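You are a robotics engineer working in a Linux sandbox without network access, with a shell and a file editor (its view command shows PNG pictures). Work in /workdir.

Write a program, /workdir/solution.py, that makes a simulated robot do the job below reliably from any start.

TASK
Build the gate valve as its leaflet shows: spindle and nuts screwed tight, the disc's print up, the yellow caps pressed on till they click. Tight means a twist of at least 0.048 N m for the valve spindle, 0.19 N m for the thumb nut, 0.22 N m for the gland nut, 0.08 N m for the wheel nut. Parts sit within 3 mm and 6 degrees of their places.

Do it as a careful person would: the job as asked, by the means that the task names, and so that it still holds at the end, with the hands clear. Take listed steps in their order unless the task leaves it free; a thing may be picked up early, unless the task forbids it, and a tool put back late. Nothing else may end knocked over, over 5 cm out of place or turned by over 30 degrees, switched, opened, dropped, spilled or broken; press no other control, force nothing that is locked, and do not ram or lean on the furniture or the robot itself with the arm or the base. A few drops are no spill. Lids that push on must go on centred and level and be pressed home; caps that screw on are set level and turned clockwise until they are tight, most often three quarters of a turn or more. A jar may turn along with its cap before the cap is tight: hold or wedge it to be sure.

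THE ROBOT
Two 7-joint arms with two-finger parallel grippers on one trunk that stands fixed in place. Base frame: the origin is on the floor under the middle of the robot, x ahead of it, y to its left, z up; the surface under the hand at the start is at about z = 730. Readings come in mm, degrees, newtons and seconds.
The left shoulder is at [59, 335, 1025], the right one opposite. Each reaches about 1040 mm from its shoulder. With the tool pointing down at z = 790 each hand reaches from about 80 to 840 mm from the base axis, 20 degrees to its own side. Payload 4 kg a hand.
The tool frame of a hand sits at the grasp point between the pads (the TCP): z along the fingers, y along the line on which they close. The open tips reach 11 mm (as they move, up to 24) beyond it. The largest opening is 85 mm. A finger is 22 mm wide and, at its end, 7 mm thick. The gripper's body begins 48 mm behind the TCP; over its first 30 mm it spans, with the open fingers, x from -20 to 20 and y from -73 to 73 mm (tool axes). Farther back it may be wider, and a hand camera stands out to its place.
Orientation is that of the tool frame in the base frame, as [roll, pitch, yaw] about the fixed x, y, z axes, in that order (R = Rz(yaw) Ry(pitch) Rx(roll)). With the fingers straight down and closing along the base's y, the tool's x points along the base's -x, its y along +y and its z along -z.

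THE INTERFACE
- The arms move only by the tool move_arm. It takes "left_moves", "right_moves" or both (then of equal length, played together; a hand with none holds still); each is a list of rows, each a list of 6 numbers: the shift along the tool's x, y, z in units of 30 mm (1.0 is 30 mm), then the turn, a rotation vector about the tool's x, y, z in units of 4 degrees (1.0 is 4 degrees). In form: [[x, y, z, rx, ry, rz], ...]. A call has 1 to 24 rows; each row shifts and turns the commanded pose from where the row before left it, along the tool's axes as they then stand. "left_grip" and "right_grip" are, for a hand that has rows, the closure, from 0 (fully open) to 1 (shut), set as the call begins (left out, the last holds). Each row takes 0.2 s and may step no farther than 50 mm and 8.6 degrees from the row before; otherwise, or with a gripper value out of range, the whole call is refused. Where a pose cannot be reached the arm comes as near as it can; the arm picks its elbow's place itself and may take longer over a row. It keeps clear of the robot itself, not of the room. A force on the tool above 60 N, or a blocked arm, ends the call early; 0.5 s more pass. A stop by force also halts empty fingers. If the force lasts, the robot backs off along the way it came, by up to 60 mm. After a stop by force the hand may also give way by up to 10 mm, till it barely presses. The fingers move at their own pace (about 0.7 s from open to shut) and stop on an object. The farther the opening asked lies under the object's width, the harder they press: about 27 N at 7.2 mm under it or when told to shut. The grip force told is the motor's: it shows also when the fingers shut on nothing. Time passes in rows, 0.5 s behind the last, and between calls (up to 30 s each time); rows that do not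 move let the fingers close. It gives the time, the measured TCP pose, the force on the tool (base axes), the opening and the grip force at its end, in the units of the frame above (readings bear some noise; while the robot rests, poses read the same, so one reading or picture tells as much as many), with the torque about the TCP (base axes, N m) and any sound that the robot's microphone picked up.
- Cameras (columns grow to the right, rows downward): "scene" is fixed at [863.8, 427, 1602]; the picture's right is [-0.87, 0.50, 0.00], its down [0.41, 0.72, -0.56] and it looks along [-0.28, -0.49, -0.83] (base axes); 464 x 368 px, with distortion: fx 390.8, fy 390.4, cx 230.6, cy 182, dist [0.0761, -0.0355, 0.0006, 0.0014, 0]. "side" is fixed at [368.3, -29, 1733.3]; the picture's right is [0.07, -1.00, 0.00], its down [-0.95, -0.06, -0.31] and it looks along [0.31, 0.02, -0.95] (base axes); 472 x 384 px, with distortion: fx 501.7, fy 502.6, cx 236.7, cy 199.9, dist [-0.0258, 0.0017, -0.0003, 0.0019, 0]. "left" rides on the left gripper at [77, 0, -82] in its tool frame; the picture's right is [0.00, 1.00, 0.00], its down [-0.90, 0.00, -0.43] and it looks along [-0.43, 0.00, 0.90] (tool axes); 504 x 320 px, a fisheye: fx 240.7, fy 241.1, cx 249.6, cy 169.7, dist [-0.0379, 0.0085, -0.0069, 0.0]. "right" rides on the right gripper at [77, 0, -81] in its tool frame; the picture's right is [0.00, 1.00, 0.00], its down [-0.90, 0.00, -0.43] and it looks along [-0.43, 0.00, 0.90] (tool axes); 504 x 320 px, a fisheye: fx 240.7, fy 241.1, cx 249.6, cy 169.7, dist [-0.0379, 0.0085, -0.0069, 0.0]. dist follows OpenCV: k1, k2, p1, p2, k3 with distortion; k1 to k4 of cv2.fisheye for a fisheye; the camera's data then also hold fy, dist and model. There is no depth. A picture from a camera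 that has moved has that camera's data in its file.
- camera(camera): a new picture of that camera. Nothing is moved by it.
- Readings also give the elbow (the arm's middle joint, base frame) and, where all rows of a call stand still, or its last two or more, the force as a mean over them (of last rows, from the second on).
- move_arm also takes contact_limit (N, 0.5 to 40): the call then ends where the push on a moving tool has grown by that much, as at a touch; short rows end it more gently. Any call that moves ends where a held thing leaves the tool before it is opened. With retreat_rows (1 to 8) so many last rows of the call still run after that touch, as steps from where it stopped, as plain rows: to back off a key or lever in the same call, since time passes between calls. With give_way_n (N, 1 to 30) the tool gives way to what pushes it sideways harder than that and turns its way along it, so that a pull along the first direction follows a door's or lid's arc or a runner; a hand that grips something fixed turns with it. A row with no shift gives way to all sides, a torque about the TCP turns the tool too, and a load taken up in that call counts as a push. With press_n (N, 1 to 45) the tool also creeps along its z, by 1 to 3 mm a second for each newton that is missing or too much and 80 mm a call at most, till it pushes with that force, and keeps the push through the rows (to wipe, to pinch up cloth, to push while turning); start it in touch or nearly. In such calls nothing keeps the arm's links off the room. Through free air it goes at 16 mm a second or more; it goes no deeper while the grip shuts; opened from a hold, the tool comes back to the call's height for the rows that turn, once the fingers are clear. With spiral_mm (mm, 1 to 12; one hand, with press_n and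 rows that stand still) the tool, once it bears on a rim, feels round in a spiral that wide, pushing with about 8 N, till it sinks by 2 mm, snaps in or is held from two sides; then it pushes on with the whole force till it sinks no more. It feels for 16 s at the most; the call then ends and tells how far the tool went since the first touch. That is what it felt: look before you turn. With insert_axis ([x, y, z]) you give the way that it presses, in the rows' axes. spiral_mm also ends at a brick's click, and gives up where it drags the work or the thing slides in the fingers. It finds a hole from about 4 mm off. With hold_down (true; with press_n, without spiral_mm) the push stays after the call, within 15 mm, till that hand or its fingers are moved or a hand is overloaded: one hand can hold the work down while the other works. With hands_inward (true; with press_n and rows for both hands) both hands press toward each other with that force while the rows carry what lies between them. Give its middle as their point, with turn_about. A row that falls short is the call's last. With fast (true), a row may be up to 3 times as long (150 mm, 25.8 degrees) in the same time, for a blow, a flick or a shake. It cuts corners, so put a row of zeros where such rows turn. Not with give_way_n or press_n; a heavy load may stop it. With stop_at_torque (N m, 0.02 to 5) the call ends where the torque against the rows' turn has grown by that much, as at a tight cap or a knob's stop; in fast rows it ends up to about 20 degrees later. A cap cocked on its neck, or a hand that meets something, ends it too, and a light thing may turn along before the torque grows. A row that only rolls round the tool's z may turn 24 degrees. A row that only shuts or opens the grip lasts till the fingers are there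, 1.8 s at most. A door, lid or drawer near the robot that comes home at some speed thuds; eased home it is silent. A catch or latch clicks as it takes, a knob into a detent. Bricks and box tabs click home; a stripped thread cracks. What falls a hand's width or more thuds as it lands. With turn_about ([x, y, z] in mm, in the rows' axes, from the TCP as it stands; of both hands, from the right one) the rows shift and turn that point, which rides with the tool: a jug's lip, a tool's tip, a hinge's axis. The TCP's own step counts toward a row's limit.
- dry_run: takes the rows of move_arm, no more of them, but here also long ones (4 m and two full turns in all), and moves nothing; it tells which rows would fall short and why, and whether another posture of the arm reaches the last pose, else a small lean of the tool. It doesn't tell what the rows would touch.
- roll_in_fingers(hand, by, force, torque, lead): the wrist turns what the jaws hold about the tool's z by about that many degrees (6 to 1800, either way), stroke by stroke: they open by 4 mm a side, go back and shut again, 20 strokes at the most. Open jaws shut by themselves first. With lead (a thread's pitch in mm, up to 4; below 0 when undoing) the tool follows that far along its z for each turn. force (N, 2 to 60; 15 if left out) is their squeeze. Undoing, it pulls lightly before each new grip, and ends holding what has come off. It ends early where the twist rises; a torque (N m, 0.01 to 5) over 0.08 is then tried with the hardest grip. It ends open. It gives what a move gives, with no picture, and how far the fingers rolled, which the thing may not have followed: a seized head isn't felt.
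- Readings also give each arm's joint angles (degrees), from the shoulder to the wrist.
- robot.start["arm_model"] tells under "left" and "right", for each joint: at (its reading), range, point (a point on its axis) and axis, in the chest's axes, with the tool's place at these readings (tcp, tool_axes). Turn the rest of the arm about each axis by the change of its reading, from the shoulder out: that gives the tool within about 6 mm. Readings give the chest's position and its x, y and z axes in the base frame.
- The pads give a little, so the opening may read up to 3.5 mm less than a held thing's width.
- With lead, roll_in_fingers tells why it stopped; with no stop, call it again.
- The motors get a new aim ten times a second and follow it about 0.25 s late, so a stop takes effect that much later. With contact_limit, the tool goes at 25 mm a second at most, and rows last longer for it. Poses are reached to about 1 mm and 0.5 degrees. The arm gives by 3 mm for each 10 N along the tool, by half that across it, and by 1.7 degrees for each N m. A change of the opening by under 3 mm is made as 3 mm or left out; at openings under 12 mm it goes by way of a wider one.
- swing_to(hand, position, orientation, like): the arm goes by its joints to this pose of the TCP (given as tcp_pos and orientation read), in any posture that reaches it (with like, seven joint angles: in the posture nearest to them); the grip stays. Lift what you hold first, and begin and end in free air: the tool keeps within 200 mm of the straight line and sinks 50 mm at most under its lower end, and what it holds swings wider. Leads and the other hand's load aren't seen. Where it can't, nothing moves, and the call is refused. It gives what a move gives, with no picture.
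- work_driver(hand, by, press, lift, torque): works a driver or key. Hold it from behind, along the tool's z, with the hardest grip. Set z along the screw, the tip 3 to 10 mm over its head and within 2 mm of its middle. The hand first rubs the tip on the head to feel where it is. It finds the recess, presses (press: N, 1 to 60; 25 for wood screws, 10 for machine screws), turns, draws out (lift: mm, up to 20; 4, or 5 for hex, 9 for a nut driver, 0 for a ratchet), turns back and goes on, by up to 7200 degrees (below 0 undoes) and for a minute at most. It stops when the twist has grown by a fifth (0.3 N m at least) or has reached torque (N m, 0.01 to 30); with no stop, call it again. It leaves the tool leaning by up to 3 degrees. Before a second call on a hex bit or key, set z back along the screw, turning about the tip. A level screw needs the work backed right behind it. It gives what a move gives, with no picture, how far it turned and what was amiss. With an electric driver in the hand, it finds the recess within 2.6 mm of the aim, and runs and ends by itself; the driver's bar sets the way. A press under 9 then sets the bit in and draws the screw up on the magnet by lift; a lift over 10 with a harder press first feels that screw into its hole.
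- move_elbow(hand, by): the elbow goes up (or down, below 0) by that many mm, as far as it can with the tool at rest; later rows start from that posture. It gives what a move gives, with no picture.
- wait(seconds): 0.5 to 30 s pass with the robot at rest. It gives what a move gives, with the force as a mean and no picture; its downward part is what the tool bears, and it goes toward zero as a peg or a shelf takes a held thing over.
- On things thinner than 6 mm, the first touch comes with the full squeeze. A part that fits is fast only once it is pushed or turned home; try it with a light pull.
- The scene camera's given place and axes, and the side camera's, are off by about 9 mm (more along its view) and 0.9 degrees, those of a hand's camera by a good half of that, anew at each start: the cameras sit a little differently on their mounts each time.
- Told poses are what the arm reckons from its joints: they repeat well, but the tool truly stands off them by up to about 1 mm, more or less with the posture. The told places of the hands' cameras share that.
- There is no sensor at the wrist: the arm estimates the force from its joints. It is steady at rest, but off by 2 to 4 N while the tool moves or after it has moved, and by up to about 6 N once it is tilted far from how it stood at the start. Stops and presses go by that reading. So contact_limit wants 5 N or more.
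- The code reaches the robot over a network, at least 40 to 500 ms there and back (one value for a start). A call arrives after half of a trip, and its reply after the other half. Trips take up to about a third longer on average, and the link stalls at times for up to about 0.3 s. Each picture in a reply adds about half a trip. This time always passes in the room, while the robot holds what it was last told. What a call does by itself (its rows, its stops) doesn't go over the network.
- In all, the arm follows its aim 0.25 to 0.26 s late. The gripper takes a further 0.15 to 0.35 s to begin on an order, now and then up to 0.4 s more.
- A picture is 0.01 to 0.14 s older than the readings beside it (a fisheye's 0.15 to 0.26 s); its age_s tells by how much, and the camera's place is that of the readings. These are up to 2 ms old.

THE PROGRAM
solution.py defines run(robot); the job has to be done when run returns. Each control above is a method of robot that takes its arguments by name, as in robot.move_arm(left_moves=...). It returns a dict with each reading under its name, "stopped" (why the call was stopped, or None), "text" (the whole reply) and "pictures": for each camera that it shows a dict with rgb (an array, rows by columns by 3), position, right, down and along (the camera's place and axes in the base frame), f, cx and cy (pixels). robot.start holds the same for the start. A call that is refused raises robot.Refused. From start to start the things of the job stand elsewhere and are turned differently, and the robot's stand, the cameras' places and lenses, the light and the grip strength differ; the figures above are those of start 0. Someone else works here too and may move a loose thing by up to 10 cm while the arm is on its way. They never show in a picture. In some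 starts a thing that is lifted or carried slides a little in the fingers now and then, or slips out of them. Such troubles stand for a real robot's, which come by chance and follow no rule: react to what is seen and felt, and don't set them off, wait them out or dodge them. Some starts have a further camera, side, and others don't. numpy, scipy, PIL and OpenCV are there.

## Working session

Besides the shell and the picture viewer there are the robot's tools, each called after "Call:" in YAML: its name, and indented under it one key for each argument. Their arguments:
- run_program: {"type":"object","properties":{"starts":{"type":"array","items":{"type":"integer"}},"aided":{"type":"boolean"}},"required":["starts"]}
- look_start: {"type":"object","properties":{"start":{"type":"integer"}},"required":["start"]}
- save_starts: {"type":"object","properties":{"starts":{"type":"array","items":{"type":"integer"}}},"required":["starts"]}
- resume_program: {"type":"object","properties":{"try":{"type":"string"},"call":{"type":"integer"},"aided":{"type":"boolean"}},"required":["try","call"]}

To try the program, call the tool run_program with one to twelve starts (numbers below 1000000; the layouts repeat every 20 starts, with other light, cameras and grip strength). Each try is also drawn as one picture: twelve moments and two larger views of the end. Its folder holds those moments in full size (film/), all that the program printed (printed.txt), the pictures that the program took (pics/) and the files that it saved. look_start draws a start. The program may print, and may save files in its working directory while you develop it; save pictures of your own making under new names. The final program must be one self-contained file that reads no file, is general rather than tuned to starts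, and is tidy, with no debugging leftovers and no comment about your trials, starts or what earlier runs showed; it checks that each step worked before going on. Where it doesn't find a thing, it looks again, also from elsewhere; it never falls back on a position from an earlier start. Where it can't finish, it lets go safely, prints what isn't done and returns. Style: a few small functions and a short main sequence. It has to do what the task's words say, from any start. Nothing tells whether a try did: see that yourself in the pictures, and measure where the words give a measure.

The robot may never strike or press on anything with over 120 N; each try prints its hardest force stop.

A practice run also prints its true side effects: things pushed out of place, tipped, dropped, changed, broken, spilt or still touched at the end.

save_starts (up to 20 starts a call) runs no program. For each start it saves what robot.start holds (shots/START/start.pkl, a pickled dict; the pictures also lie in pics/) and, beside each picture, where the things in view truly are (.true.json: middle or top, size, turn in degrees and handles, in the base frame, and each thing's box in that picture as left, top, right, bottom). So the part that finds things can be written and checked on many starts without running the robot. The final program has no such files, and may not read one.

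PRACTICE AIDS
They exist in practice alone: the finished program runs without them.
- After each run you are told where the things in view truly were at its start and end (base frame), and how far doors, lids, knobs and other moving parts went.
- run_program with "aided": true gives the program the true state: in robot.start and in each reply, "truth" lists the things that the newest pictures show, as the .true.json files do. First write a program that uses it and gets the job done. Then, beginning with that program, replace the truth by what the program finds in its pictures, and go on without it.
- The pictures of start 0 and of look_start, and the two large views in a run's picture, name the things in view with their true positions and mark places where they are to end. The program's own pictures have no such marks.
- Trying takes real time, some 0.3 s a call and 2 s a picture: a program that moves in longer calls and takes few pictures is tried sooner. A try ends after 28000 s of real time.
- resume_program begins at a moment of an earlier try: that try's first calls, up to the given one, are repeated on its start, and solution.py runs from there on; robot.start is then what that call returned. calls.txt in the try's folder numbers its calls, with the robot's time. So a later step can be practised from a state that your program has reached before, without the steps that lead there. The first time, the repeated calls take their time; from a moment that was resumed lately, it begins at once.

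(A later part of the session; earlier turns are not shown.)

```bash
cd /workdir; cat src/c_vision.py src/d_arm.py
```

```text
# ---------------------------------------------------------------- seeing

class View:
    """A hand camera's picture. `mount` is the camera's error on its mount: a shift and a rotation vector."""

    def __init__(self, picture, camera_in_tool, opening, mount):
        self.lens = picture
        self.rgb = picture['rgb'].astype(np.float32)
        self.told = np.array(picture['position'], float), np.array([picture[k] for k in ('right', 'down', 'along')])
        self.tool_axes = self.told[1].T @ camera_in_tool[1]
        self.tcp = self.told[0] - self.tool_axes @ camera_in_tool[0]
        self.remount(mount)
        self.clear = self.clear_of_fingers(opening)

    def remount(self, mount):
        position, axes = self.told
        self.position = position + mount[:3] @ axes
        self.axes = Rotation.from_rotvec(mount[3:], degrees=True).as_matrix().T @ axes

    def project(self, points):
        p = (points - self.position) @ self.axes.T
        r = np.maximum(np.hypot(p[:, 0], p[:, 1]), 1e-9)
        angle, lens = np.minimum(np.arctan2(r, p[:, 2]), 1.4), self.lens
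        scale = angle * np.polyval([*lens['dist'][::-1], 1], angle ** 2) / r
        return np.c_[lens['f'] * p[:, 0] * scale + lens['cx'], lens['fy'] * p[:, 1] * scale + lens['cy']]

    def clear_of_fingers(self, opening):
        """The mask of the pixels that show the room."""
        mask = np.zeros(self.rgb.shape[:2], np.uint8)
        cv2.circle(mask, (int(self.lens['cx']), int(self.lens['cy'])), int(self.lens['f']), 1, -1)
        y, tip = opening / 2, finger_tip(opening)
        pad = [(y, tip), (y + 7.5, tip), (y, tip - 38), (y + 14, tip - 38)]
        links = [(y, tip - 38), (y + 16, tip - 30), (y + 36, tip - 48), (70, -65), (70, -90), (0, -90), (0, -45)]
        for side in (1, -1):
            for section, half in ((pad, 11.0), (links, 15.0)):
                corners = np.array([(x, side * b, c) for b, c in section for x in (half, -half)])
                pixels = self.project(corners @ self.tool_axes.T + self.tcp)
                cv2.fillConvexPoly(mask, cv2.convexHull(pixels.round().astype(np.int32)), 0)
        return cv2.erode(mask, np.ones((5, 5)), borderValue=0)

    def sample(self, pixels, image=None):
        pixels = pixels.astype(np.float32)
        if image is None:
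            return cv2.remap(self.rgb, pixels[..., 0], pixels[..., 1], cv2.INTER_CUBIC)
        return cv2.remap(image, pixels[..., 0], pixels[..., 1], cv2.INTER_NEAREST)

    def edges(self, outline, reach):
        """For each outline point the picture's edge within reach: pixel, normal, distance, weight, in sight."""
        at = self.project(outline[:, :3])
        along = self.project(outline[:, :3] + 0.1 * outline[:, 3:]) - at
        along /= np.linalg.norm(along, axis=1, keepdims=True) + 1e-12
        normal = along[:, ::-1] * [1, -1]
        steps = np.arange(-reach - 1.0, reach + 1.01, 0.25)
        rays = at[:, None] + normal[:, None] * steps[:, None]
        profile = sum(self.sample(rays + k * along[:, None]) for k in (-0.8, 0, 0.8)) / 3
        slope, steps = np.linalg.norm(profile[:, 6:] - profile[:, :-6], axis=2), steps[3:-3]
        peak = (slope[:, 1:-1] >= slope[:, :-2]) & (slope[:, 1:-1] > slope[:, 2:])
        best = (peak * slope[:, 1:-1] * np.exp(-(steps[1:-1] / reach) ** 2)).argmax(1)
        rows = np.arange(len(at))
        before, top, after = (slope[rows, best + k] for k in range(3))
        distance = steps[best + 1] + 0.125 * (before - after) / np.minimum(before - 2 * top + after, -1e-6)
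        in_sight = self.sample(at[None], self.clear)[0] > 0
        weight = np.minimum(top / 50, 1) * (top > 12) * peak[rows, best] * in_sight
        distance = np.where(weight > 0, distance, 0)
        return at + normal * distance[:, None], normal, distance, weight, in_sight

    def support(self, outline, least=None):
        """The share of the outline that the picture bears out; 0 if little of it is in sight."""
        _, _, distance, weight, in_sight = self.edges(outline, 2.0)
        return ((weight > 0) & (abs(distance) < 0.9)).sum() / max(in_sight.sum(), least or len(outline) / 2)

    def plan(self, centre, cells, step, z):
        """The pixels of a square grid on the level z."""
        x, y = np.meshgrid(*[c + step * np.arange(-cells, cells + 1) for c in centre[:2]], indexing='ij')
        return self.project(np.c_[x.ravel(), y.ravel(), np.full(x.size, z)]).reshape(*x.shape, 2)

    def edge_field(self, centre, cells, step, z):
        """Edge directions on the level z, seen from above, as complex numbers of the doubled angle."""
        pixels = self.plan(centre, cells, step, z)
        plan = self.sample(pixels)
        field = ((cv2.Sobel(plan, -1, 0, 1) + 1j * cv2.Sobel(plan, -1, 1, 0)) ** 2).sum(2)
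        field *= self.sample(pixels, self.clear) / (abs(field) + 70.0 ** 2)
        return cv2.GaussianBlur(field.real, (0, 0), 0.9) + 1j * cv2.GaussianBlur(field.imag, (0, 0), 0.9)


def finger_tip(opening):
    return np.sqrt(57.5 ** 2 - (opening / 2 - 5.7) ** 2) - 33


def adjust(scene, start, reaches):
    """Moves the parameters till the (view, outline) pairs of scene(parameters) lie on the pictures' edges."""
    def misses(x):
        return np.concatenate([((view.project(outline[:, :3]) - pixel) * normal).sum(1) * weight
                               for (view, outline), (pixel, normal, _, weight, _) in zip(scene(x), found)]
                              + [0.03 * (x - start)])
    start = np.array(start, float)
    x = start
    for reach in reaches:
        found = [view.edges(outline, reach) for view, outline in scene(x)]
        x = x + least_squares(lambda d: misses(x + d), 0 * x, loss='cauchy', f_scale=max(0.3, reach / 6), max_nfev=6).x
    return x


def fit(views, outline, pose, free='xyw', reaches=(4, 2.5, 1.5)):
    """Refines a pose in x, y, z or yaw (w). Gives it with its support."""
    chosen = np.eye(4)[['xyzw'.index(k) for k in free]]
    change = adjust(lambda d: [(v, placed(outline, pose + d @ chosen)) for v in views], np.zeros(len(free)), reaches)
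    pose = pose + change @ chosen
    return pose, np.mean([v.support(placed(outline, pose)) for v in views])


def candidates(view, outline, pose, reach, swing, count):
    """Likely poses within reach and swing of this one, each with its support."""
    pose = np.array(pose, float)
    step = 1.2 * np.linalg.norm(view.position - pose[:3] - outline[:, 2].mean() * UP) / view.lens['f']
    size = np.hypot(outline[:, 0], outline[:, 1]).max()
    span, margin = int(reach / step) + 1, int(size / step) + 2
    levels = (outline[:, 2] / 4).round()
    fields = {k: view.edge_field(pose, span + margin, step, pose[2] + outline[levels == k, 2].mean())
              for k in set(levels)}
    yaws = pose[3] + np.linspace(-swing, swing, 2 * int(np.ceil(np.radians(swing) * size / step / 2)) + 1)
    scores = np.zeros((len(yaws), 2 * span + 1, 2 * span + 1), np.float32)
    for score, yaw in zip(scores, yaws):
        for level, (x, y, _, tx, ty, _) in zip(levels, placed(outline, (0, 0, 0, yaw))):
            i, j = margin + round(x / step), margin + round(y / step)
            score -= (fields[level][i:i + 2 * span + 1, j:j + 2 * span + 1] * complex(tx, -ty) ** 2).real
    results = []
    for _ in range(count):
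        k, i, j = np.unravel_index(scores.argmax(), scores.shape)
        guess = np.array([pose[0] + (i - span) * step, pose[1] + (j - span) * step, pose[2], yaws[k]])
        results.append(fit([view], outline, guess, 'xyw' if swing else 'xy', (3, 2, 1.5)))
        scores[:, max(i - 3, 0):i + 4, max(j - 3, 0):j + 4] = -np.inf
    return results


def search(view, outline, pose, reach, swing=0.0):
    """The best of them that has stayed within reach."""
    return max(((found, support * (abs(found - pose) < np.array([reach, reach, 0, swing]) + 2).all())
                for found, support in candidates(view, outline, pose, reach, swing, 3)), key=lambda result: result[1])


def bright_spot(view, near, radius, reach, step=0.2):
    """The flat, bright end of a chamfered rod within reach of a point, and its contrast all round."""
    cells = int((reach + radius + 1) / step)
    grey = view.sample(view.plan(near, cells, step, near[2])).mean(2)

    def around(r):
        shifts = (arc(r, 0, count=12)[:, :2] / step).round().astype(int)
        return np.array([np.roll(grey, -shift, (0, 1)) for shift in shifts])
    contrast = np.sort(around(radius - 0.7) - around(radius + 0.7), axis=0)[:6].mean(0)
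    offsets = step * (np.indices(grey.shape) - cells)
    contrast = cv2.GaussianBlur(contrast, (0, 0), 1.0) * (np.hypot(*offsets) < reach)
    i, j = np.unravel_index(contrast.argmax(), grey.shape)
    return np.r_[near[:2] + offsets[:, i, j], near[2]], contrast[i, j]


# ---------------------------------------------------------------- moving

POSTURE = [30, 35, 10, 90, 0, 20, 0]          # joint angles with the elbow up and the wrist unwound
STILL = [[0.0] * 6]
CRUISE = 985.0                                # a height well over the finished valve
CORNER = 6.7                                  # how far the pads' lowest corner is under the pinch point


def pinch_at(width):
    """The point between the pads, in the tool frame, that holds a part."""
    return np.array([-6.0, 0.0, finger_tip(width) - 4.6])


class Arm:
    """One arm, steered by a point of its tool, with its camera and what it has measured in its own readings."""

    def __init__(self, robot, side, parts):
        self.robot, self.side, self.sign = robot, side, 1 if side == 'left' else -1
        self.read(robot.start)
        self.aim = self.tcp, self.axes
        self.point, self.lean, self.load, self.parked = pinch_at(20), LEAN, None, False
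        self.parts, self.mount, self.tray, self.valve = parts, np.zeros(6), None, None
        self.camera_places = []
        self.note_camera(robot.start['pictures'][side])

    def read(self, reply):
        self.reply = reply
        self.tcp, self.opening = np.array(reply[self.side + '_tcp_pos']), reply[self.side + '_gripper_width']
        self.axes = Rotation.from_euler('xyz', reply[self.side + '_orientation'], degrees=True).as_matrix()

    @property
    def at(self):
        return self.tcp + self.axes @ self.point

    @property
    def heading(self):
        return np.degrees(np.arctan2(self.axes[0, 1], -self.axes[1, 1]))

    def on_valve(self, y, z):
        return np.r_[(self.valve[:3] + rz(self.valve[3]) @ [0, y, 0])[:2], z, self.valve[3]]

    def rows_to(self, goal, axes=None, pace=45.0, turn_pace=8.4):
        """The rows that take the point straight to the goal, at so many mm and degrees a row."""
        tcp, begin = self.aim
        start, goal = tcp + begin @ self.point, np.array(goal[:3], float)
        turn = np.zeros(3) if axes is None else Rotation.from_matrix(begin.T @ axes).as_rotvec(degrees=True)
        count = int(np.ceil(max(np.linalg.norm(goal - start) / pace, np.linalg.norm(turn) / turn_pace, 1)))
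        rows = []
        for share in np.arange(1, count + 1) / count:
            axes = begin @ Rotation.from_rotvec(turn * share, degrees=True).as_matrix()
            tcp = start + (goal - start) * share - axes @ self.point
            rows.append([*((tcp - self.aim[0]) @ self.aim[1] / 30).tolist(), *(turn / count / 4).tolist()])
            self.aim = tcp, axes
        return rows

    def play(self, rows, opening=None, **how):
        """Plays rows. Tells if a touch ended them."""
        if opening is not None:
            how[self.side + '_grip'] = float(np.clip(1 - opening / 85, 0, 1))
        self.parked, self.heard = False, ''
        for first in range(0, len(rows), 24):
            self.read(self.robot.move_arm(**{self.side + '_moves': rows[first:first + 24]}, **how))
            self.heard += self.reply['text'].partition('heard:')[2]
            if self.reply['stopped']:
                way = self.aim[1] @ rows[-1][:3]
                if 'contact_limit' in how and way.any():        # the aim stays on the rows' line
                    self.aim = self.aim[0] + way * (way @ (self.tcp - self.aim[0])) / (way @ way), self.aim[1]
                else:
                    self.settle(1.0)
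                break
        self.check(may_stop='contact_limit' in how)
        return bool(self.reply['stopped'])

    def settle(self, trust=0.4):
        """Moves the reckoned aim toward the measured pose."""
        tcp, axes = self.aim
        trust = 1.0 if np.linalg.norm(self.tcp - tcp) > 2.5 else trust
        off = Rotation.from_matrix(self.axes @ axes.T).as_rotvec()
        self.aim = tcp + trust * (self.tcp - tcp), Rotation.from_rotvec(trust * off).as_matrix() @ axes

    def check(self, may_stop=False):
        if self.load and self.opening < 2:
            lost, self.load = self.load, None
            lost.fell_at = self.at
            raise Slipped(f'the {lost.name} slipped out of the fingers')
        if self.reply['stopped'] and not may_stop:
            raise Trouble(f'the {self.side} arm was stopped')

    def move(self, goal, heading=None, pace=45.0, **how):
        return self.play(self.rows_to(goal, None if heading is None else attitude(heading, self.lean), pace), **how)

    def trim(self, goal, heading=None):
        """Takes out the error that a free move to this goal has left."""
        self.settle(0.6)
        self.move(goal, heading)

    def grip(self, opening):
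        if opening > self.opening:
            self.load, self.lean = None, LEAN
        self.play(STILL, opening)

    def lower(self, goal, pace=2.0, contact=9):
        """Goes down to the goal, or till something holds the hand up. Gives the height reached."""
        before = np.inf
        while self.move(goal, pace=pace, contact_limit=contact) and self.at[2] < before - 1:
            before, pace = self.at[2], min(pace, 2.0)
        return self.at[2]

    def swing(self, goal, axes):
        """Goes through free air by the joints, which keeps the wrist from winding up."""
        tcp = np.array(goal, float) - axes @ self.point
        angles = Rotation.from_matrix(axes).as_euler('xyz', degrees=True)
        try:
            self.read(self.robot.swing_to(hand=self.side, position=tcp.tolist(), orientation=angles.tolist(), like=POSTURE))
        except self.robot.Refused:
            self.play(self.rows_to(goal, axes))
            return
        self.aim = (self.tcp, self.axes) if self.reply['stopped'] else (tcp, axes)
        self.check()

    def cross(self, goal, axes, height):
        rows = self.rows_to([*self.at[:2], height]) if self.at[2] < height - 10 else []
        self.play(rows + self.rows_to([*goal[:2], height], axes))
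        self.settle()

    def travel(self, goal, heading, opening=None):
        """Goes up, across over everything, and down to the goal."""
        self.cross(goal, attitude(heading, self.lean), CRUISE)
        self.swing([*goal[:2], CRUISE], attitude(heading, self.lean))
        self.play(self.rows_to(goal) + STILL, opening)
        self.settle()

    def park(self):
        if not self.parked:
            self.travel([520, self.sign * 340, CRUISE], 0)
            self.parked = True

    def note_camera(self, picture):
        """Keeps the median of the camera's told place in the tool frame: its position and its axes."""
        told = [picture['position'] - self.tcp] + [picture[k] for k in ('right', 'down', 'along')]
        self.camera_places.append(np.array(told) @ self.axes)
        place = np.median(self.camera_places, axis=0)
        self.camera_in_tool = place[0], place[1:]

    def look(self):
        picture = self.robot.camera(camera=self.side)['pictures'][self.side]
        self.note_camera(picture)
        return View(picture, self.camera_in_tool, self.opening, self.mount)

    def look_at(self, target, height, heading, lean):
        """A picture with the fingers at that height and the target clear of them."""
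        axes = attitude(heading, lean)
        position, camera_axes = self.camera_in_tool
        sight, lens = axes @ (camera_axes[2] - 0.15 * camera_axes[1]), axes @ (position - self.point)
        goal = np.array(target[:3]) - lens + sight * (height + lens[2] - target[2]) / sight[2]
        self.cross(goal, axes, max(height, SPINDLE_TOP + 21))
        self.play(self.rows_to(goal) + STILL)
        return self.look()
```

```bash
cd /workdir; cat src/e_find.py src/f_skills.py
```

```text
# ---------------------------------------------------------------- finding things

def tray_outline(arm):
    flat = [p for p in arm.parts if p.slot and p.height < 30 and (p.pose is not None or arm.tray is None)]
    return np.vstack([TRAY_RIMS[arm.side]] + [placed(p.outline, (*p.slot, 0)) for p in flat])


def on_tray(arm, part):
    return arm.tray + [*rz(arm.tray[3]) @ part.slot, 0]


def calibrate(arm, views, tray, valve):
    """Fits the camera's error on its mount, the tray and the valve to all views at once. Tells if they agree."""
    rim = tray_outline(arm)

    def poses(x):
        return tray + [x[6], x[7], 0, x[8]], valve + [x[9], x[10], 0, x[11]]

    def scene(x):
        both = np.vstack([placed(outline, pose) for outline, pose in zip((rim, BODY), poses(x))])
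        for view in views:
            view.remount(x[:6])
        return [(view, both) for view in views]

    best = adjust(scene, np.r_[arm.mount, np.zeros(6)], (12, 8, 5, 3, 2, 1.5, 1.5))
    if min(view.support(outline, least=40) for view, outline in scene(best)) < 0.5:
        return False
    arm.mount, (arm.tray, arm.valve) = best[:6], poses(best)
    return True


def survey(arm):
    """Finds this side's tray and the valve."""
    side = arm.sign
    arm.grip(50)
    for shift in (0, 40, -40):
        middle = (660 + shift, side * 265, TRAY_TOP, 0)
        views = [arm.look_at(middle, 980, shift / 2, 30)]
        tray = search(views[0], tray_outline(arm), middle, 150, 60)[0]
        views += [arm.look_at(tray, 895, side * 55, 25), arm.look_at(tray, 895, -side * 75, 35)]
        views.append(arm.look_at((740 + shift / 2, -20, TABLE + 40), 895, -side * 80, 45))
        views.append(arm.look_at((740 + shift / 2, -20, TABLE + 40), 895, side * 15, 30))
        valve = search(views[-1], BODY, (740, -20, TABLE, 0), 80, 15)[0]
        if calibrate(arm, views, tray, valve):
            for part in arm.parts:
                part.pose = on_tray(arm, part) if part.slot else None
            return
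    raise Trouble(f'the {arm.side} camera did not find its tray and the valve')


def floor_under(arm, pose):
    """The height of what a loose part stands on there: the tray or the table."""
    on_it = abs((pose - arm.tray)[:3] @ rz(arm.tray[3]))[:2] < TRAY_RIMS[arm.side][:, :2].max(0)
    return TRAY_TOP if on_it.all() else TABLE


def find(arm, part, ruled_out):
    """Looks for a part where it fell or was last seen, then all over this arm's side."""
    taken = ruled_out + [p.pose for p in arm.parts if p is not part and p.pose is not None]
    taken += [on_tray(arm, p) for p in arm.parts if p.slot and p.slot[2] > 0]
    spots = [place[:2] for place in (part.fell_at, part.pose) if place is not None]
    spots += [(600, arm.sign * 75 - 20), arm.tray[:2], (810, arm.sign * 130 - 20), (620, arm.sign * 400)]
    arm.grip(60)
    found = []
    for k, (x, y) in enumerate(spots):
        near_valve = np.hypot(x - arm.valve[0], y - arm.valve[1]) < 110
        view = arm.look_at((x, y, TABLE), 945 if near_valve else 885, arm.sign * (10 if k % 2 else -20), 25)
        found += [(support, pose) for z in (TABLE, TRAY_TOP)
                  for pose, support in candidates(view, part.outline, (x, y, z, 0), 130, part.swing, 10)
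                  if floor_under(arm, pose) == z and all(np.linalg.norm((pose - other)[:2]) > 10 for other in taken)
                  and (abs(pose - arm.valve)[:2] > (50, 130)).any()]
        support, pose = max(found, key=lambda result: result[0], default=(0, None))
        if support > (0.8 if k + 1 < len(spots) else 0.55):
            return pose
    raise Trouble(f'the {part.name} was not found')


def square_yaw(view, pose):
    """Of the handwheel's three like yaws, the one along which the sides of its square hole lie."""
    def redder_at_sides(yaw):
        points = placed(arc(4.6, 9, start=-22.5, end=337.5, count=8), [*pose[:3], yaw])
        red, green, _ = view.sample(view.project(points[:, :3])[None])[0].T
        return (red - green)[::2].mean() - (red - green)[1::2].mean()
    return max(pose[3] + np.array([0, 60, 120]), key=redder_at_sides)


# ---------------------------------------------------------------- handling

ASIDE = [(r * np.cos(a), r * np.sin(a), 0) for r in (1.2, 2.4, 4) for a in np.radians(range(0, 360, 60))]


def turns(*angles):
    return [(0, 0, sign * angle) for angle in angles for sign in (-1, 1)]


def grips(arm, part, headings):
    """The ways to take a part, best first: the hand's heading now, and over the valve."""
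    if part.keyed:
        ways = [(wrap(part.pose[3] + h, 180, -30 * arm.sign), h) for h in headings]
        return sorted(ways, key=lambda way: abs(way[0] + 30 * arm.sign))
    return [(-arm.sign * h, headings[0]) for h in (20, 45, -5, 70, 95)]


def room(arm, part, heading):
    """How far the open hand keeps from the other things when it takes a part at this heading."""
    things = [(p.outline, p.pose) for p in arm.parts if p is not part and p.pose is not None]
    things += [(TRAY_RIMS[arm.side], arm.tray), (BODY, arm.valve), (arc(12, SPINDLE_TOP - TABLE), arm.valve)]
    points = np.vstack([placed(*thing)[:, :3] for thing in things])
    ahead, aside, up = ((points - part.pose[:3] - (part.grip - CORNER) * UP) @ rz(heading)).T
    gaps = [abs(aside) - part.width / 2 - 15 - 0.3 * up, (0.8 * abs(ahead) - up) / 1.3, ahead - 40]
    return min(np.max(gaps, axis=0).min(), 5)


def approach(arm, part, headings):
    """Brings the open hand over a part and sees it from close by. Gives the heading for the valve."""
    ruled_out, lost = [], part.pose is None
    for attempt in range(5):
        if lost:
            part.pose = find(arm, part, ruled_out)
        heading, _ = max(grips(arm, part, headings), key=lambda way: room(arm, part, way[0]))
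        if room(arm, part, heading) < -8:
            raise Trouble(f'the hand has no room at the {part.name}')
        hover = part.pose[:3] + UP * max(part.height + 16, 36)
        arm.travel(hover + 45 * UP, heading, part.width + 13)
        arm.lower(hover, 5, 15)
        view = arm.look()
        pose, support = search(view, part.outline, part.pose, 7, min(part.swing, 10))
        if support > (0.68 if lost or part.fell_at is not None else 0.55):
            part.pose = np.r_[pose[:3], square_yaw(view, pose) if part.name == 'handwheel' else pose[3]]
            return max(grips(arm, part, headings), key=lambda way: room(arm, part, way[0]))
        ruled_out += [part.pose] * lost
        lost = True
    raise Trouble(f'the {part.name} was not seen from close by')


def fetch(arm, part, headings):
    """Takes a part and steers by its foot from then on. Gives the heading for the valve."""
    arm.point = pinch_at(part.width)
    heading, later = approach(arm, part, headings)
    grip = part.pose[:3] + UP * max(part.grip, floor_under(arm, part.pose) + CORNER + 0.3 - part.pose[2])
    arm.move([*grip[:2], arm.at[2]], heading)
    arm.lower(grip + 5 * UP, 4, 12)
    if arm.lower(grip) > grip[2] + 3:
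        raise Trouble(f'the fingers did not get down to the {part.name}')
    arm.grip(0)
    if abs(arm.opening - part.width) > 2:
        raise Trouble(f'the fingers missed the {part.name}')
    arm.point, arm.load = (part.pose[:3] - arm.tcp) @ arm.axes * [1, 0, 1], part
    arm.move(arm.at + UP * (14 if part.height < 70 else 36), pace=4)
    return later


def see_in_hand(arm, part, heading):
    """Measures where the load sits in the fingers. Gives the heading that squares it to the valve."""
    if abs(arm.opening - part.width) > 2.2:
        raise Trouble(f'the {part.name} has slid in the fingers')
    if part.name == 'spindle':
        return heading
    view, long = arm.look(), part.swing == 90
    lowest = part.outline[part.outline[:, 2] < part.outline[:, 2].min() + 5]
    expected = np.r_[view.tcp + view.tool_axes @ arm.point, arm.heading - heading]
    pose, support = fit([view], lowest, expected, 'xy', (3, 2, 1.5))
    if long or support < 0.6:
        pose, support = search(view, lowest, expected, 9, 12 * long)
    if long:
        pose, support = fit([view], lowest, pose, 'xyzw', (5, 3, 2, 1.5))
    if support < 0.6:
        return heading
    arm.point = (pose[:3] - view.tcp) @ view.tool_axes
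    return heading - (pose - expected)[3]


def feel_down(arm, way, heading, probes):
    """Lowers the load along a way: the gates where it has to find its way in, then its rest.
    Where it catches, it is eased and tried a little aside or turned."""
    def at(z, shift):
        return [np.interp(z, way[::-1, 2], way[::-1, k]) + shift[k] for k in (0, 1)] + [z]

    def ease_in(z):
        for probe in probes:
            arm.move(at(z + 2.5, probe), heading + probe[2])
            arm.trim(at(z + 2.5, probe), heading + probe[2])
            if arm.lower(at(z - 4.5, probe), 1) < z - 3:
                return probe
        raise Trouble(f'the {arm.load.name} does not go on')

    def descend(goal, pace, slack=2.0):
        nonlocal heading, shift
        while (z := arm.lower(at(goal, shift), pace)) > goal + slack:
            shift = ease_in(z)
            heading += shift[2]

    arm.move(at(way[0, 2] + 3, (0, 0)), heading)
    for gate in way[:-1, 2]:
        shift = (0, 0)
        if arm.at[2] > gate + 5:
            descend(gate + 3, 3)
        arm.trim(at(gate + 3, shift), heading)
        descend(gate - 5, 1)
    drop = way[-2, 2] - way[-1, 2]
    with suppress(Slipped):                   # from here it can only fall into its place
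        descend(way[-1, 2] - 2, 3 if drop > 25 else 1.5, 2 + min(drop / 2, 5))


def put_back(arm):
    """Frees the hand, setting what it holds down where it came from."""
    part = arm.load
    if part:
        heading = grips(arm, part, [arm.heading])[0][0]
        arm.move([*arm.at[:2], max(arm.at[2], SPINDLE_TOP + 10)], pace=5)
        arm.travel(part.pose[:3] + 40 * UP, heading)
        arm.lower(part.pose[:3] - UP)
    arm.grip(min(max(arm.opening, 10) + 12, 85))
    arm.point = pinch_at(arm.opening)
    arm.move([*arm.at[:2], CRUISE])


def touch(arm, at, heading, gap=13, force=9):
    """Sets the fingertips down on a face, either side of the rod through it. Gives the height where they stop."""
    arm.point = np.array([-11, 0, finger_tip(gap)])
    arm.move(at[:3] + 12 * UP, heading)
    arm.trim(at[:3] + 12 * UP, heading)
    arm.grip(gap)
    height = arm.lower(at[:3] - UP * (1 + force / 4), 1, force)
    arm.move(arm.at + 12 * UP)
    return height


def right_spindle(arm):
    """Stands the spindle upright, which may lean while the bonnet is off, by pinching it from two sides."""
    centre = arm.on_valve(0, 897)
    arm.point = pinch_at(10)
    arm.travel(centre, -90, 45)
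    for heading in (-90, 0):
        arm.move(centre, heading)
        arm.grip(0)
        if abs(arm.opening - 10) > 2.5:
            raise Trouble('the spindle is not felt in its place')
        arm.grip(36)


def stroke(arm, part, centre, sweep, sink=0.0, slow=False):
    """Grips a part, turns it clockwise about its upright axis, lets go and turns back. Tells if the grip held."""
    pause, below = STILL * (4 if slow else 2), centre - sink * UP
    closing = arm.rows_to(centre, attitude(sweep[0])) + pause
    arm.play(closing + arm.rows_to(below, attitude(sweep[1]), turn_pace=2.5 if slow else 15), 0, fast=not slow)
    held = abs(arm.opening - part.width) < 2.5
    arm.play(pause + arm.rows_to(below, attitude(sweep[0]), turn_pace=21.5) + STILL, part.width + 9, fast=True)
    arm.settle(0.7)
    return held
```

```bash
cd /workdir; cat src/g_steps.py; cat tools/harness.py; cat tools/mock.py
```

```text
# ---------------------------------------------------------------- the steps

@dataclass
class Step:
    """A part's way onto the valve, in heights of its foot: it finds its way in at each of its `gates`, is lowered
    to `rest` and ends at `seat`."""
    side: str
    name: str
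    fasten: callable
    y: float                                  # along the valve, from the spindle
    gates: tuple
    rest: float
    seat: float
    headings: tuple                           # of the hand
    guide: tuple = None                       # the outline and the height of what shows its place; else a stud's end
    thread: tuple = None                      # pitch, turning hand, its headings from and to, slow strokes


def take_aim(arm, step, heading):
    """Looks down on a part's place, with the hand as it will hold it. Gives its way."""
    for above in (10, 30):
        arm.travel(arm.on_valve(step.y, max(step.gates[-1], STUD_TOP) + above), heading, 45)
        view = arm.look()
        if step.guide:
            outline, foot = step.guide
            centre, support = search(view, outline, arm.on_valve(step.y, foot), 4, 30 * (outline is WHEEL))
        else:
            centre, contrast = bright_spot(view, arm.on_valve(step.y, STUD_TOP), 3.0, 4)
            support = contrast / 40
        if support > 0.4:
            break
    else:
        raise Trouble(f'the place for the {step.name} is not as it should be')
    way = np.array([[*centre[:2], z] for z in (*step.gates, step.rest)])
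    if step.gates[0] == SPINDLE_TOP:
        if step.gates[-1] < SPINDLE_TOP:
            arm.play(arm.rows_to(way[0] + 10 * UP) + STILL)
            view = arm.look()
        tip, contrast = bright_spot(view, way[0], 1.9, 2.5 if step.seat > STUD_TOP else 8)
        if contrast > 30:
            way[way[:, 2] > 890, :2] = tip[:2]
    return way


def put_on(arm, part, step):
    """Fetches a part and lowers it to its rest, still held. Gives the place of its axis."""
    if part.name in ('thrust washer', 'bonnet'):
        right_spindle(arm)
    arm.point = pinch_at(part.width)
    ways = {heading: take_aim(arm, step, heading) for heading in step.headings}
    heading = fetch(arm, part, step.headings)
    way = ways[heading]
    if part.name == 'wedge':                  # it leans in its tray, and so in the fingers
        way[:, 0] -= 2.3, 0.5
    heading += arm.valve[3] * part.keyed
    arm.cross(way[0] - (35, 0, 0), attitude(heading), CRUISE)
    heading = see_in_hand(arm, part, heading)
    arm.travel(way[0] + 8 * UP, heading)
    probes = turns(2, 4) * part.keyed + ASIDE + turns(*range(7, 47, 3)) * (part.name == 'handwheel')
    feel_down(arm, way, heading, probes)
    part.pose = None
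    return arm.valve if part.name == 'spindle' else way[-1]


def let_go(arm, part):
    arm.grip(part.width + 12)
    arm.point = pinch_at(part.width)


def check_seat(arm, part, step):
    """Sees from above that a part lies on its seat."""
    seat = arm.on_valve(step.y, step.seat)
    for above, aside in ((12, 0), (40, -20)):
        height = max(step.gates[0], step.seat + part.height, STUD_TOP) + above
        arm.play(arm.rows_to([*arm.at[:2], height]) + arm.rows_to([seat[0] + aside, seat[1], height]))
        if search(arm.look(), part.outline, seat, 3, min(part.swing, 30))[1] > (0.55 if part.swing == 90 else 0.35):
            return
    raise Trouble(f'the {part.name} is not seen on its seat')


def lay(arms, part, step, axis):
    let_go(arms[step.side], part)
    check_seat(arms[step.side], part, step)


def pack(arms, part, step, axis):
    """Lets a ring drop into the bonnet's neck, and pushes it in if it has stuck at the rim."""
    arm = arms[step.side]
    let_go(arm, part)
    if all(touch(arm, np.r_[axis[:2], NECK_TOP], heading, force=12) > NECK_TOP + 3 for heading in (-27, -90, 0, -60)):
        raise Trouble(f'the {part.name} sticks out of the neck')


def snap(arms, part, step, axis):
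    """Presses a cap on till it clicks."""
    arm = arms[step.side]
    clicked = False
    for _ in range(5):
        arm.move(np.r_[axis[:2], (arm.aim[0] + arm.aim[1] @ arm.point)[2] - 3], pace=0.5)
        if clicked := bool(arm.heard):
            break
    let_go(arm, part)
    top = touch(arm, np.r_[axis[:2], step.seat + part.height], arm.heading, 0, 9 if clicked else 25)
    if not clicked and top > step.seat + part.height + 1:
        print(f'the {part.name} did not click')
    arm.grip(30)
    arm.point = pinch_at(part.width)
    check_seat(arm, part, step)


def screw(arms, part, step, axis):
    """Turns a part down its thread, feels that it is down, and tightens it till the pads slip."""
    arm = arms[step.side]
    pitch, side, sweep, slow = step.thread
    if side == step.side:
        arm.move(arm.at - 0.3 * UP, sweep[1])
    let_go(arm, part)
    if side != step.side:
        arm.park()
        arm = arms[side]
        arm.point = pinch_at(part.width)
        axis = take_aim(arm, replace(step, guide=(part.outline, step.rest)), np.mean(sweep))[-1]
        arm.grip(part.width + 9)
    foot, sink = step.rest, pitch * (sweep[0] - sweep[1]) / 360
    face = step.seat + (28 if part.name == 'spindle' else part.height)
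    for _ in range(3):
        arm.move([*axis[:2], arm.at[2]], sweep[0])
        arm.move([*axis[:2], foot + part.grip], pace=10)
        arm.trim([*axis[:2], foot + part.grip], sweep[0])
        for _ in range(int((foot - step.seat) / sink - 0.5)):
            stroke(arm, part, np.r_[axis[:2], foot + part.grip], sweep, min(sink, foot - step.seat))
            foot = max(foot - sink, step.seat)
        foot += touch(arm, np.r_[axis[:2], face], np.mean(sweep)) - face
        arm.grip(part.width + 9)
        arm.point = pinch_at(part.width)
        if foot < step.seat + 2:
            break
    else:
        raise Trouble(f'the {part.name} does not go down its thread')
    centre = np.r_[axis[:2], step.seat + part.grip]
    arm.move([*axis[:2], max(arm.at[2], centre[2])], sweep[0])
    arm.move(centre, pace=10)
    arm.trim(centre, sweep[0])
    for _ in range(slow + 3):
        slow -= stroke(arm, part, centre, sweep, slow=True)
        if not slow:
            return
    raise Trouble(f'the fingers keep losing the {part.name}')


ON_STUD, ON_SPINDLE = (STUD_TOP,), (SPINDLE_TOP,)
LEAFLET = [
    Step('left', 'wedge', lay, 0, (807,), 750, 750, (-27,), (BODY, TABLE)),
    Step('left', 'spindle', screw, 0, (824,), 814, 806, (0,), (WEDGE, 750), (2.0, 'left', (25, -80), 3)),
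    Step('left', 'gasket', lay, 0, ON_STUD, 838, 807.5, (-90,), (BODY, TABLE)),
    Step('left', 'thrust washer', lay, 0, ON_SPINDLE, 860, 834, (-27,), (GASKET, 807.5)),
    Step('left', 'bonnet', lay, 0, (SPINDLE_TOP, 897.5, STUD_TOP), 810.5, 810.5, (-27,), (GASKET, 807.5)),
    Step('right', 'washer 1', lay, 54, ON_STUD, 830, 820, (-18,)),
    Step('right', 'washer 2', lay, -54, ON_STUD, 830, 820, (45,)),
    Step('right', 'thumb nut 1', screw, 54, ON_STUD, 829.5, 822, (-18,), None, (1.25, 'left', (-8, -93), 7)),
    Step('right', 'thumb nut 2', screw, -54, ON_STUD, 829.5, 822, (90,), None, (1.25, 'right', (90, 8), 7)),
    Step('right', 'cap 1', snap, 54, ON_STUD, 840, 838.5, (-18,)),
    Step('right', 'cap 2', snap, -54, ON_STUD, 840, 838.5, (45,)),
    *[Step('left', f'packing ring {k}', pack, 0, ON_SPINDLE, 879.5, 846 + 6 * k, (-27,), (NECK, 810.5)) for k in (1, 2, 3)],
    Step('right', 'gland', lay, 0, ON_SPINDLE, 870, 869.5, (20,), (NECK, 810.5)),
    Step('right', 'gland nut', screw, 0, ON_SPINDLE, 872.5, 866.5, (90,), (GLAND, 869.5), (1.5, 'right', (90, -15), 5)),
    Step('right', 'handwheel', lay, 0, ON_SPINDLE, 899.7, 899.7, (30, 90), (GLAND_NUT, 866.5)),
    Step('right', 'disc', lay, 0, ON_SPINDLE, 915.5, 909, (20,), (WHEEL, 900)),
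    Step('right', 'wheel nut', screw, 0, ON_SPINDLE, 917, 911, (90,), (DISC, 909), (1.0, 'right', (90, -15), 6))]


def do(arms, step):
    """One step of the leaflet, begun afresh where it fails."""
    arm = arms[step.side]
    part = next(p for p in arm.parts if p.name == step.name)
    for other in arms.values():
        if other is not arm:
            other.park()
    for attempts_left in reversed(range(4)):
        try:
            axis = put_on(arm, part, step)
            break
        except Trouble as trouble:
            print(f'{trouble}; trying again' if attempts_left else trouble)
            put_back(arm)
    else:
        raise Trouble(f'the {part.name} could not be put on')
    step.fasten(arms, part, step, axis)


def run(robot):
    arms = {side: Arm(robot, side, parts) for side, parts in make_kit().items()}
    to_do = list(LEAFLET)
    try:
        for side in ('right', 'left'):
            for arm in arms.values():
                arm.park()
            survey(arms[side])
        while to_do:
            do(arms, to_do[0])
            to_do.pop(0)
    except (Trouble, robot.Refused) as trouble:
        print(f'Stopped: {trouble}. Not done: {", ".join(step.name for step in to_do)}.')
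    for arm in arms.values():
        if not arm.parked:
            put_back(arm)
            arm.park()
"""runs the sources with logging; RESUME=(run dir, step index) continues from a checkpoint"""
import sys; sys.path.insert(0,'/workdir/tools')
import dev,pickle,traceback,numpy as np,shutil,glob
GO_ON=True
def instrument(m,robot):
    out=open('trace.txt','w',buffering=1)
    def say(*a): print(f'#{robot.n} t{robot.t:.0f}',*a,file=out)
    m.print=lambda *a:(print(f'#{robot.n}',*a),say('PRINT',*a))
    dev.keep(m,robot)
    def wrap(owner,name,show):
        f=getattr(owner,name)
        def g(*a,**k):
            r=f(*a,**k)
            try: s=show(r,*a,**k)
            except Exception as e: s=f'(log error {e})'
            if s: say(name,s)
            return r
        setattr(owner,name,g)
    who=lambda:sys._getframe(3).f_code.co_name
    wrap(m,'search',lambda r,v,o,p,*a:f'{who()} v{v.n} d{r[0]-np.array(p,float)} s{r[1]:.2f}')
    wrap(m,'fit',lambda r,v,o,p,*a:f'v{v[0].n} d{r[0]-np.array(p,float)} s{r[1]:.2f}' if who()=='see_in_hand' else '')
    wrap(m,'bright_spot',lambda r,v,p,*a:f'v{v.n} d{r[0][:2]-p[:2]} c{r[1]:.0f}')
    wrap(m,'find',lambda r,a,p,*x:f'{p.name} {r}')
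    wrap(m,'calibrate',lambda r,a,*x:f'{r} mount{a.mount} tray{a.tray} valve{a.valve}')
    wrap(m,'touch',lambda r,a,at,*x,**k:f'{r-at[2]:+.1f} {a.heard}')
    wrap(m,'fetch',lambda r,a,p,*x:f'{p.name} w{a.opening} h{a.heading:.0f} point{a.point} later{r}')
    wrap(m.Arm,'lower',lambda r,a,g,*x,**k:f'{who()} z{r:.1f} ({r-g[2]:+.1f}) xy{a.at[:2]-np.array(g[:2])} F{np.array(a.reply[a.side+"_force"])}'+(' STOP' if a.reply['stopped'] else '') if who()!='approach' and (who()!='fetch' or a.reply['stopped']) else '')
    look=m.Arm.look
    def spy(arm):
        v=look(arm)
        if robot.truth: pickle.dump(robot.truth,open(f't{robot.n:04d}.pkl','wb'))
        return v
    m.Arm.look=spy
    do=m.do
    def logged(arms,step):
        k=m.LEAFLET.index(step) if step in m.LEAFLET else -1; k=ALL.index(step)
        rs=[a.robot for a in arms.values()]
        for a in arms.values(): a.robot=None; a.reply={q:v for q,v in a.reply.items() if q!='pictures'}
        pickle.dump((robot.n,arms),open(f'ck{k:02d}.pkl','wb'))
        for a in arms.values(): a.robot=robot
        say(f'==== {k} {step.name}')
        try: do(arms,step)
        except m.Trouble as e:
            if not GO_ON or k<5: raise
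            m.print('FAILED',step.name,e)
            for a in arms.values():
                if not a.parked: m.put_back(a)
    ALL=list(m.LEAFLET); m.do=logged
    return say
def main(robot,resume=None,upto=None):
    m=dev.load(); robot=dev.Spy(robot); say=instrument(m,robot)
    open('src.py','w').write(''.join(open(f).read() for f in sorted(glob.glob('/workdir/src/?_*.py'))))
    if upto is not None: m.LEAFLET=m.LEAFLET[:upto]
    try:
        if resume is None: m.run(robot)
        else:
            robot.n,arms=pickle.load(open(f'/workdir/runs/{resume[0]}/ck{resume[1]:02d}.pkl','rb'))
            for a in arms.values(): a.robot=robot
            try:
                for s in m.LEAFLET[resume[1]:]: m.do(arms,s)
            except m.Trouble as e: m.print('Stopped',e)
            for a in arms.values():
                if not a.parked: m.put_back(a); a.park()
    except Exception: traceback.print_exc(file=sys.stdout)
    print(f'end #{robot.n} t{robot.t:.0f}')
"""kinematic stand-in for the robot, to catch plain mistakes and to count the time"""
import sys; sys.path.insert(0,'/workdir/tools')
import dev,pickle,numpy as np,types
from scipy.spatial.transform import Rotation as Ro
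m=dev.load() if len(sys.argv)<2 else __import__('importlib').machinery.SourceFileLoader('s',sys.argv[1]).load_module()
S=pickle.load(open('/workdir/shots/0/start.pkl','rb'))
class Mock:
    class Refused(Exception): pass
    def __init__(s):
        s.start=S; s.t=0; s.n=0; s.p={h:np.array(S[h+'_tcp_pos']) for h in('left','right')}; s.R={h:Ro.from_euler('xyz',S[h+'_orientation'],degrees=True).as_matrix() for h in s.p}; s.w={h:85. for h in s.p}; s.width=10; s.pics=0
    def rep(s):
        s.n+=1; r={'stopped':None,'text':'heard: snap','pictures':S['pictures']}
        for h in s.p: r[h+'_tcp_pos']=s.p[h].tolist(); r[h+'_orientation']=Ro.from_matrix(s.R[h]).as_euler('xyz',degrees=True).tolist(); r[h+'_gripper_width']=s.w[h]; r[h+'_force']=[0,0,0]
        return r
    def move_arm(s,**k):
        h='left' if 'left_moves' in k else 'right'; rows=k[h+'_moves']; assert 1<=len(rows)<=24
        import json; json.dumps(k)
        for r in rows:
            d=np.array(r[:3])*30; a=np.array(r[3:])*4; assert np.linalg.norm(d)<=50*(3 if k.get('fast') else 1) and np.linalg.norm(a)<=8.6*(3 if k.get('fast') else 1),(d,a)
            s.p[h]=s.p[h]+s.R[h]@d; s.R[h]=s.R[h]@Ro.from_rotvec(a,degrees=True).as_matrix(); s.t+=max(.2,np.linalg.norm(d)/25 if 'contact_limit' in k else 0)
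        s.t+=.8
        if h+'_grip' in k:
            s.w[h]=85*(1-k[h+'_grip'])
            if s.w[h]==0: s.w[h]=10 if sys._getframe(3).f_code.co_name=='right_spindle' else s.width
        return s.rep()
    def swing_to(s,hand,position,orientation,like): s.p[hand]=np.array(position); s.R[hand]=Ro.from_euler('xyz',orientation,degrees=True).as_matrix(); s.t+=1.2; return s.rep()
    def camera(s,camera): s.pics+=1; s.t+=.4; return s.rep()
r=Mock()
def look(arm):
    r.camera(arm.side); v=m.View(S['pictures'][arm.side],arm.camera_in_tool,arm.opening,arm.mount); v.tcp,v.tool_axes=arm.tcp,arm.axes; return v
m.Arm.look=look
m.search=lambda v,o,p,*a,**k:(np.array(p,float),1.0); m.fit=lambda v,o,p,*a:(np.array(p,float),1.0); m.candidates=lambda v,o,p,*a:[(np.array(p,float),1.0)]; m.bright_spot=lambda v,p,*a:(np.array(p[:3],float),100)
def cal(arm,views,tray,valve): arm.tray,arm.valve=tray,valve; return True
m.calibrate=cal
do=m.do
def d(arms,step):
    r.width=next(p for p in arms[step.side].parts if p.name==step.name).width; t=r.t; do(arms,step); print(step.name,round(r.t-t),end='; ')
m.do=d; m.run(r); print('\n',r.t,r.n,r.pics)
```

```bash
cd /workdir; ls runs | tr '\n' ' '; echo; grep -H "slipped\|has slid\|missed the\|left the tool" runs/*/printed.txt | head -60
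```

```text
002_start1 003_start0 004_start0 005_start0 006_start0 007_start0 008_start0 009_start0 010_start0 011_start0 012_start1 012_start10 012_start14 012_start5 012_start7 012_start8 013_start19 013_start3 013_start8 014_start0 015_start0 016_start0 017_start0 018_start0 019_start0 020_start0 021_start0 022_start0 023_start0 024_start0 025_start0 026_start0 027_start0 028_start0 029_start0 030_start0 031_start0 032_start0 033_start0 034_start21 034_start22 034_start23 034_start24 034_start25 035_start26 035_start27 035_start28 035_start29 035_start30 035_start43 036_start44 036_start45 036_start46 036_start47 036_start48 036_start49 036_start50 036_start51 036_start52 036_start53 037_start44 037_start45 037_start46 037_start47 037_start48 037_start49 037_start50 037_start51 038_start54 038_start55 038_start56 038_start57 038_start58 038_start59 038_start60 038_start61 038_start62 038_start63 038_start64 038_start65 039_start0 039_start1 039_start10 039_start14 039_start3 039_start5 039_start7 039_start8 
runs/037_start44/printed.txt:#337 the fingers missed the thrust washer; trying again
runs/037_start46/printed.txt:#80 the spindle slipped out of the fingers; trying again
runs/037_start46/printed.txt:#669 the packing ring 2 slipped out of the fingers; trying again
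runs/037_start50/printed.txt:#916 the packing ring 1 slipped out of the fingers; trying again
runs/038_start56/printed.txt:#82 the spindle slipped out of the fingers; trying again
runs/038_start59/printed.txt:#110 the fingers missed the spindle; trying again
runs/038_start59/printed.txt:#321 the fingers missed the spindle
runs/038_start60/printed.txt:#84 the spindle has slid in the fingers; trying again
runs/038_start62/printed.txt:#846 the gland nut slipped out of the fingers; trying again
```

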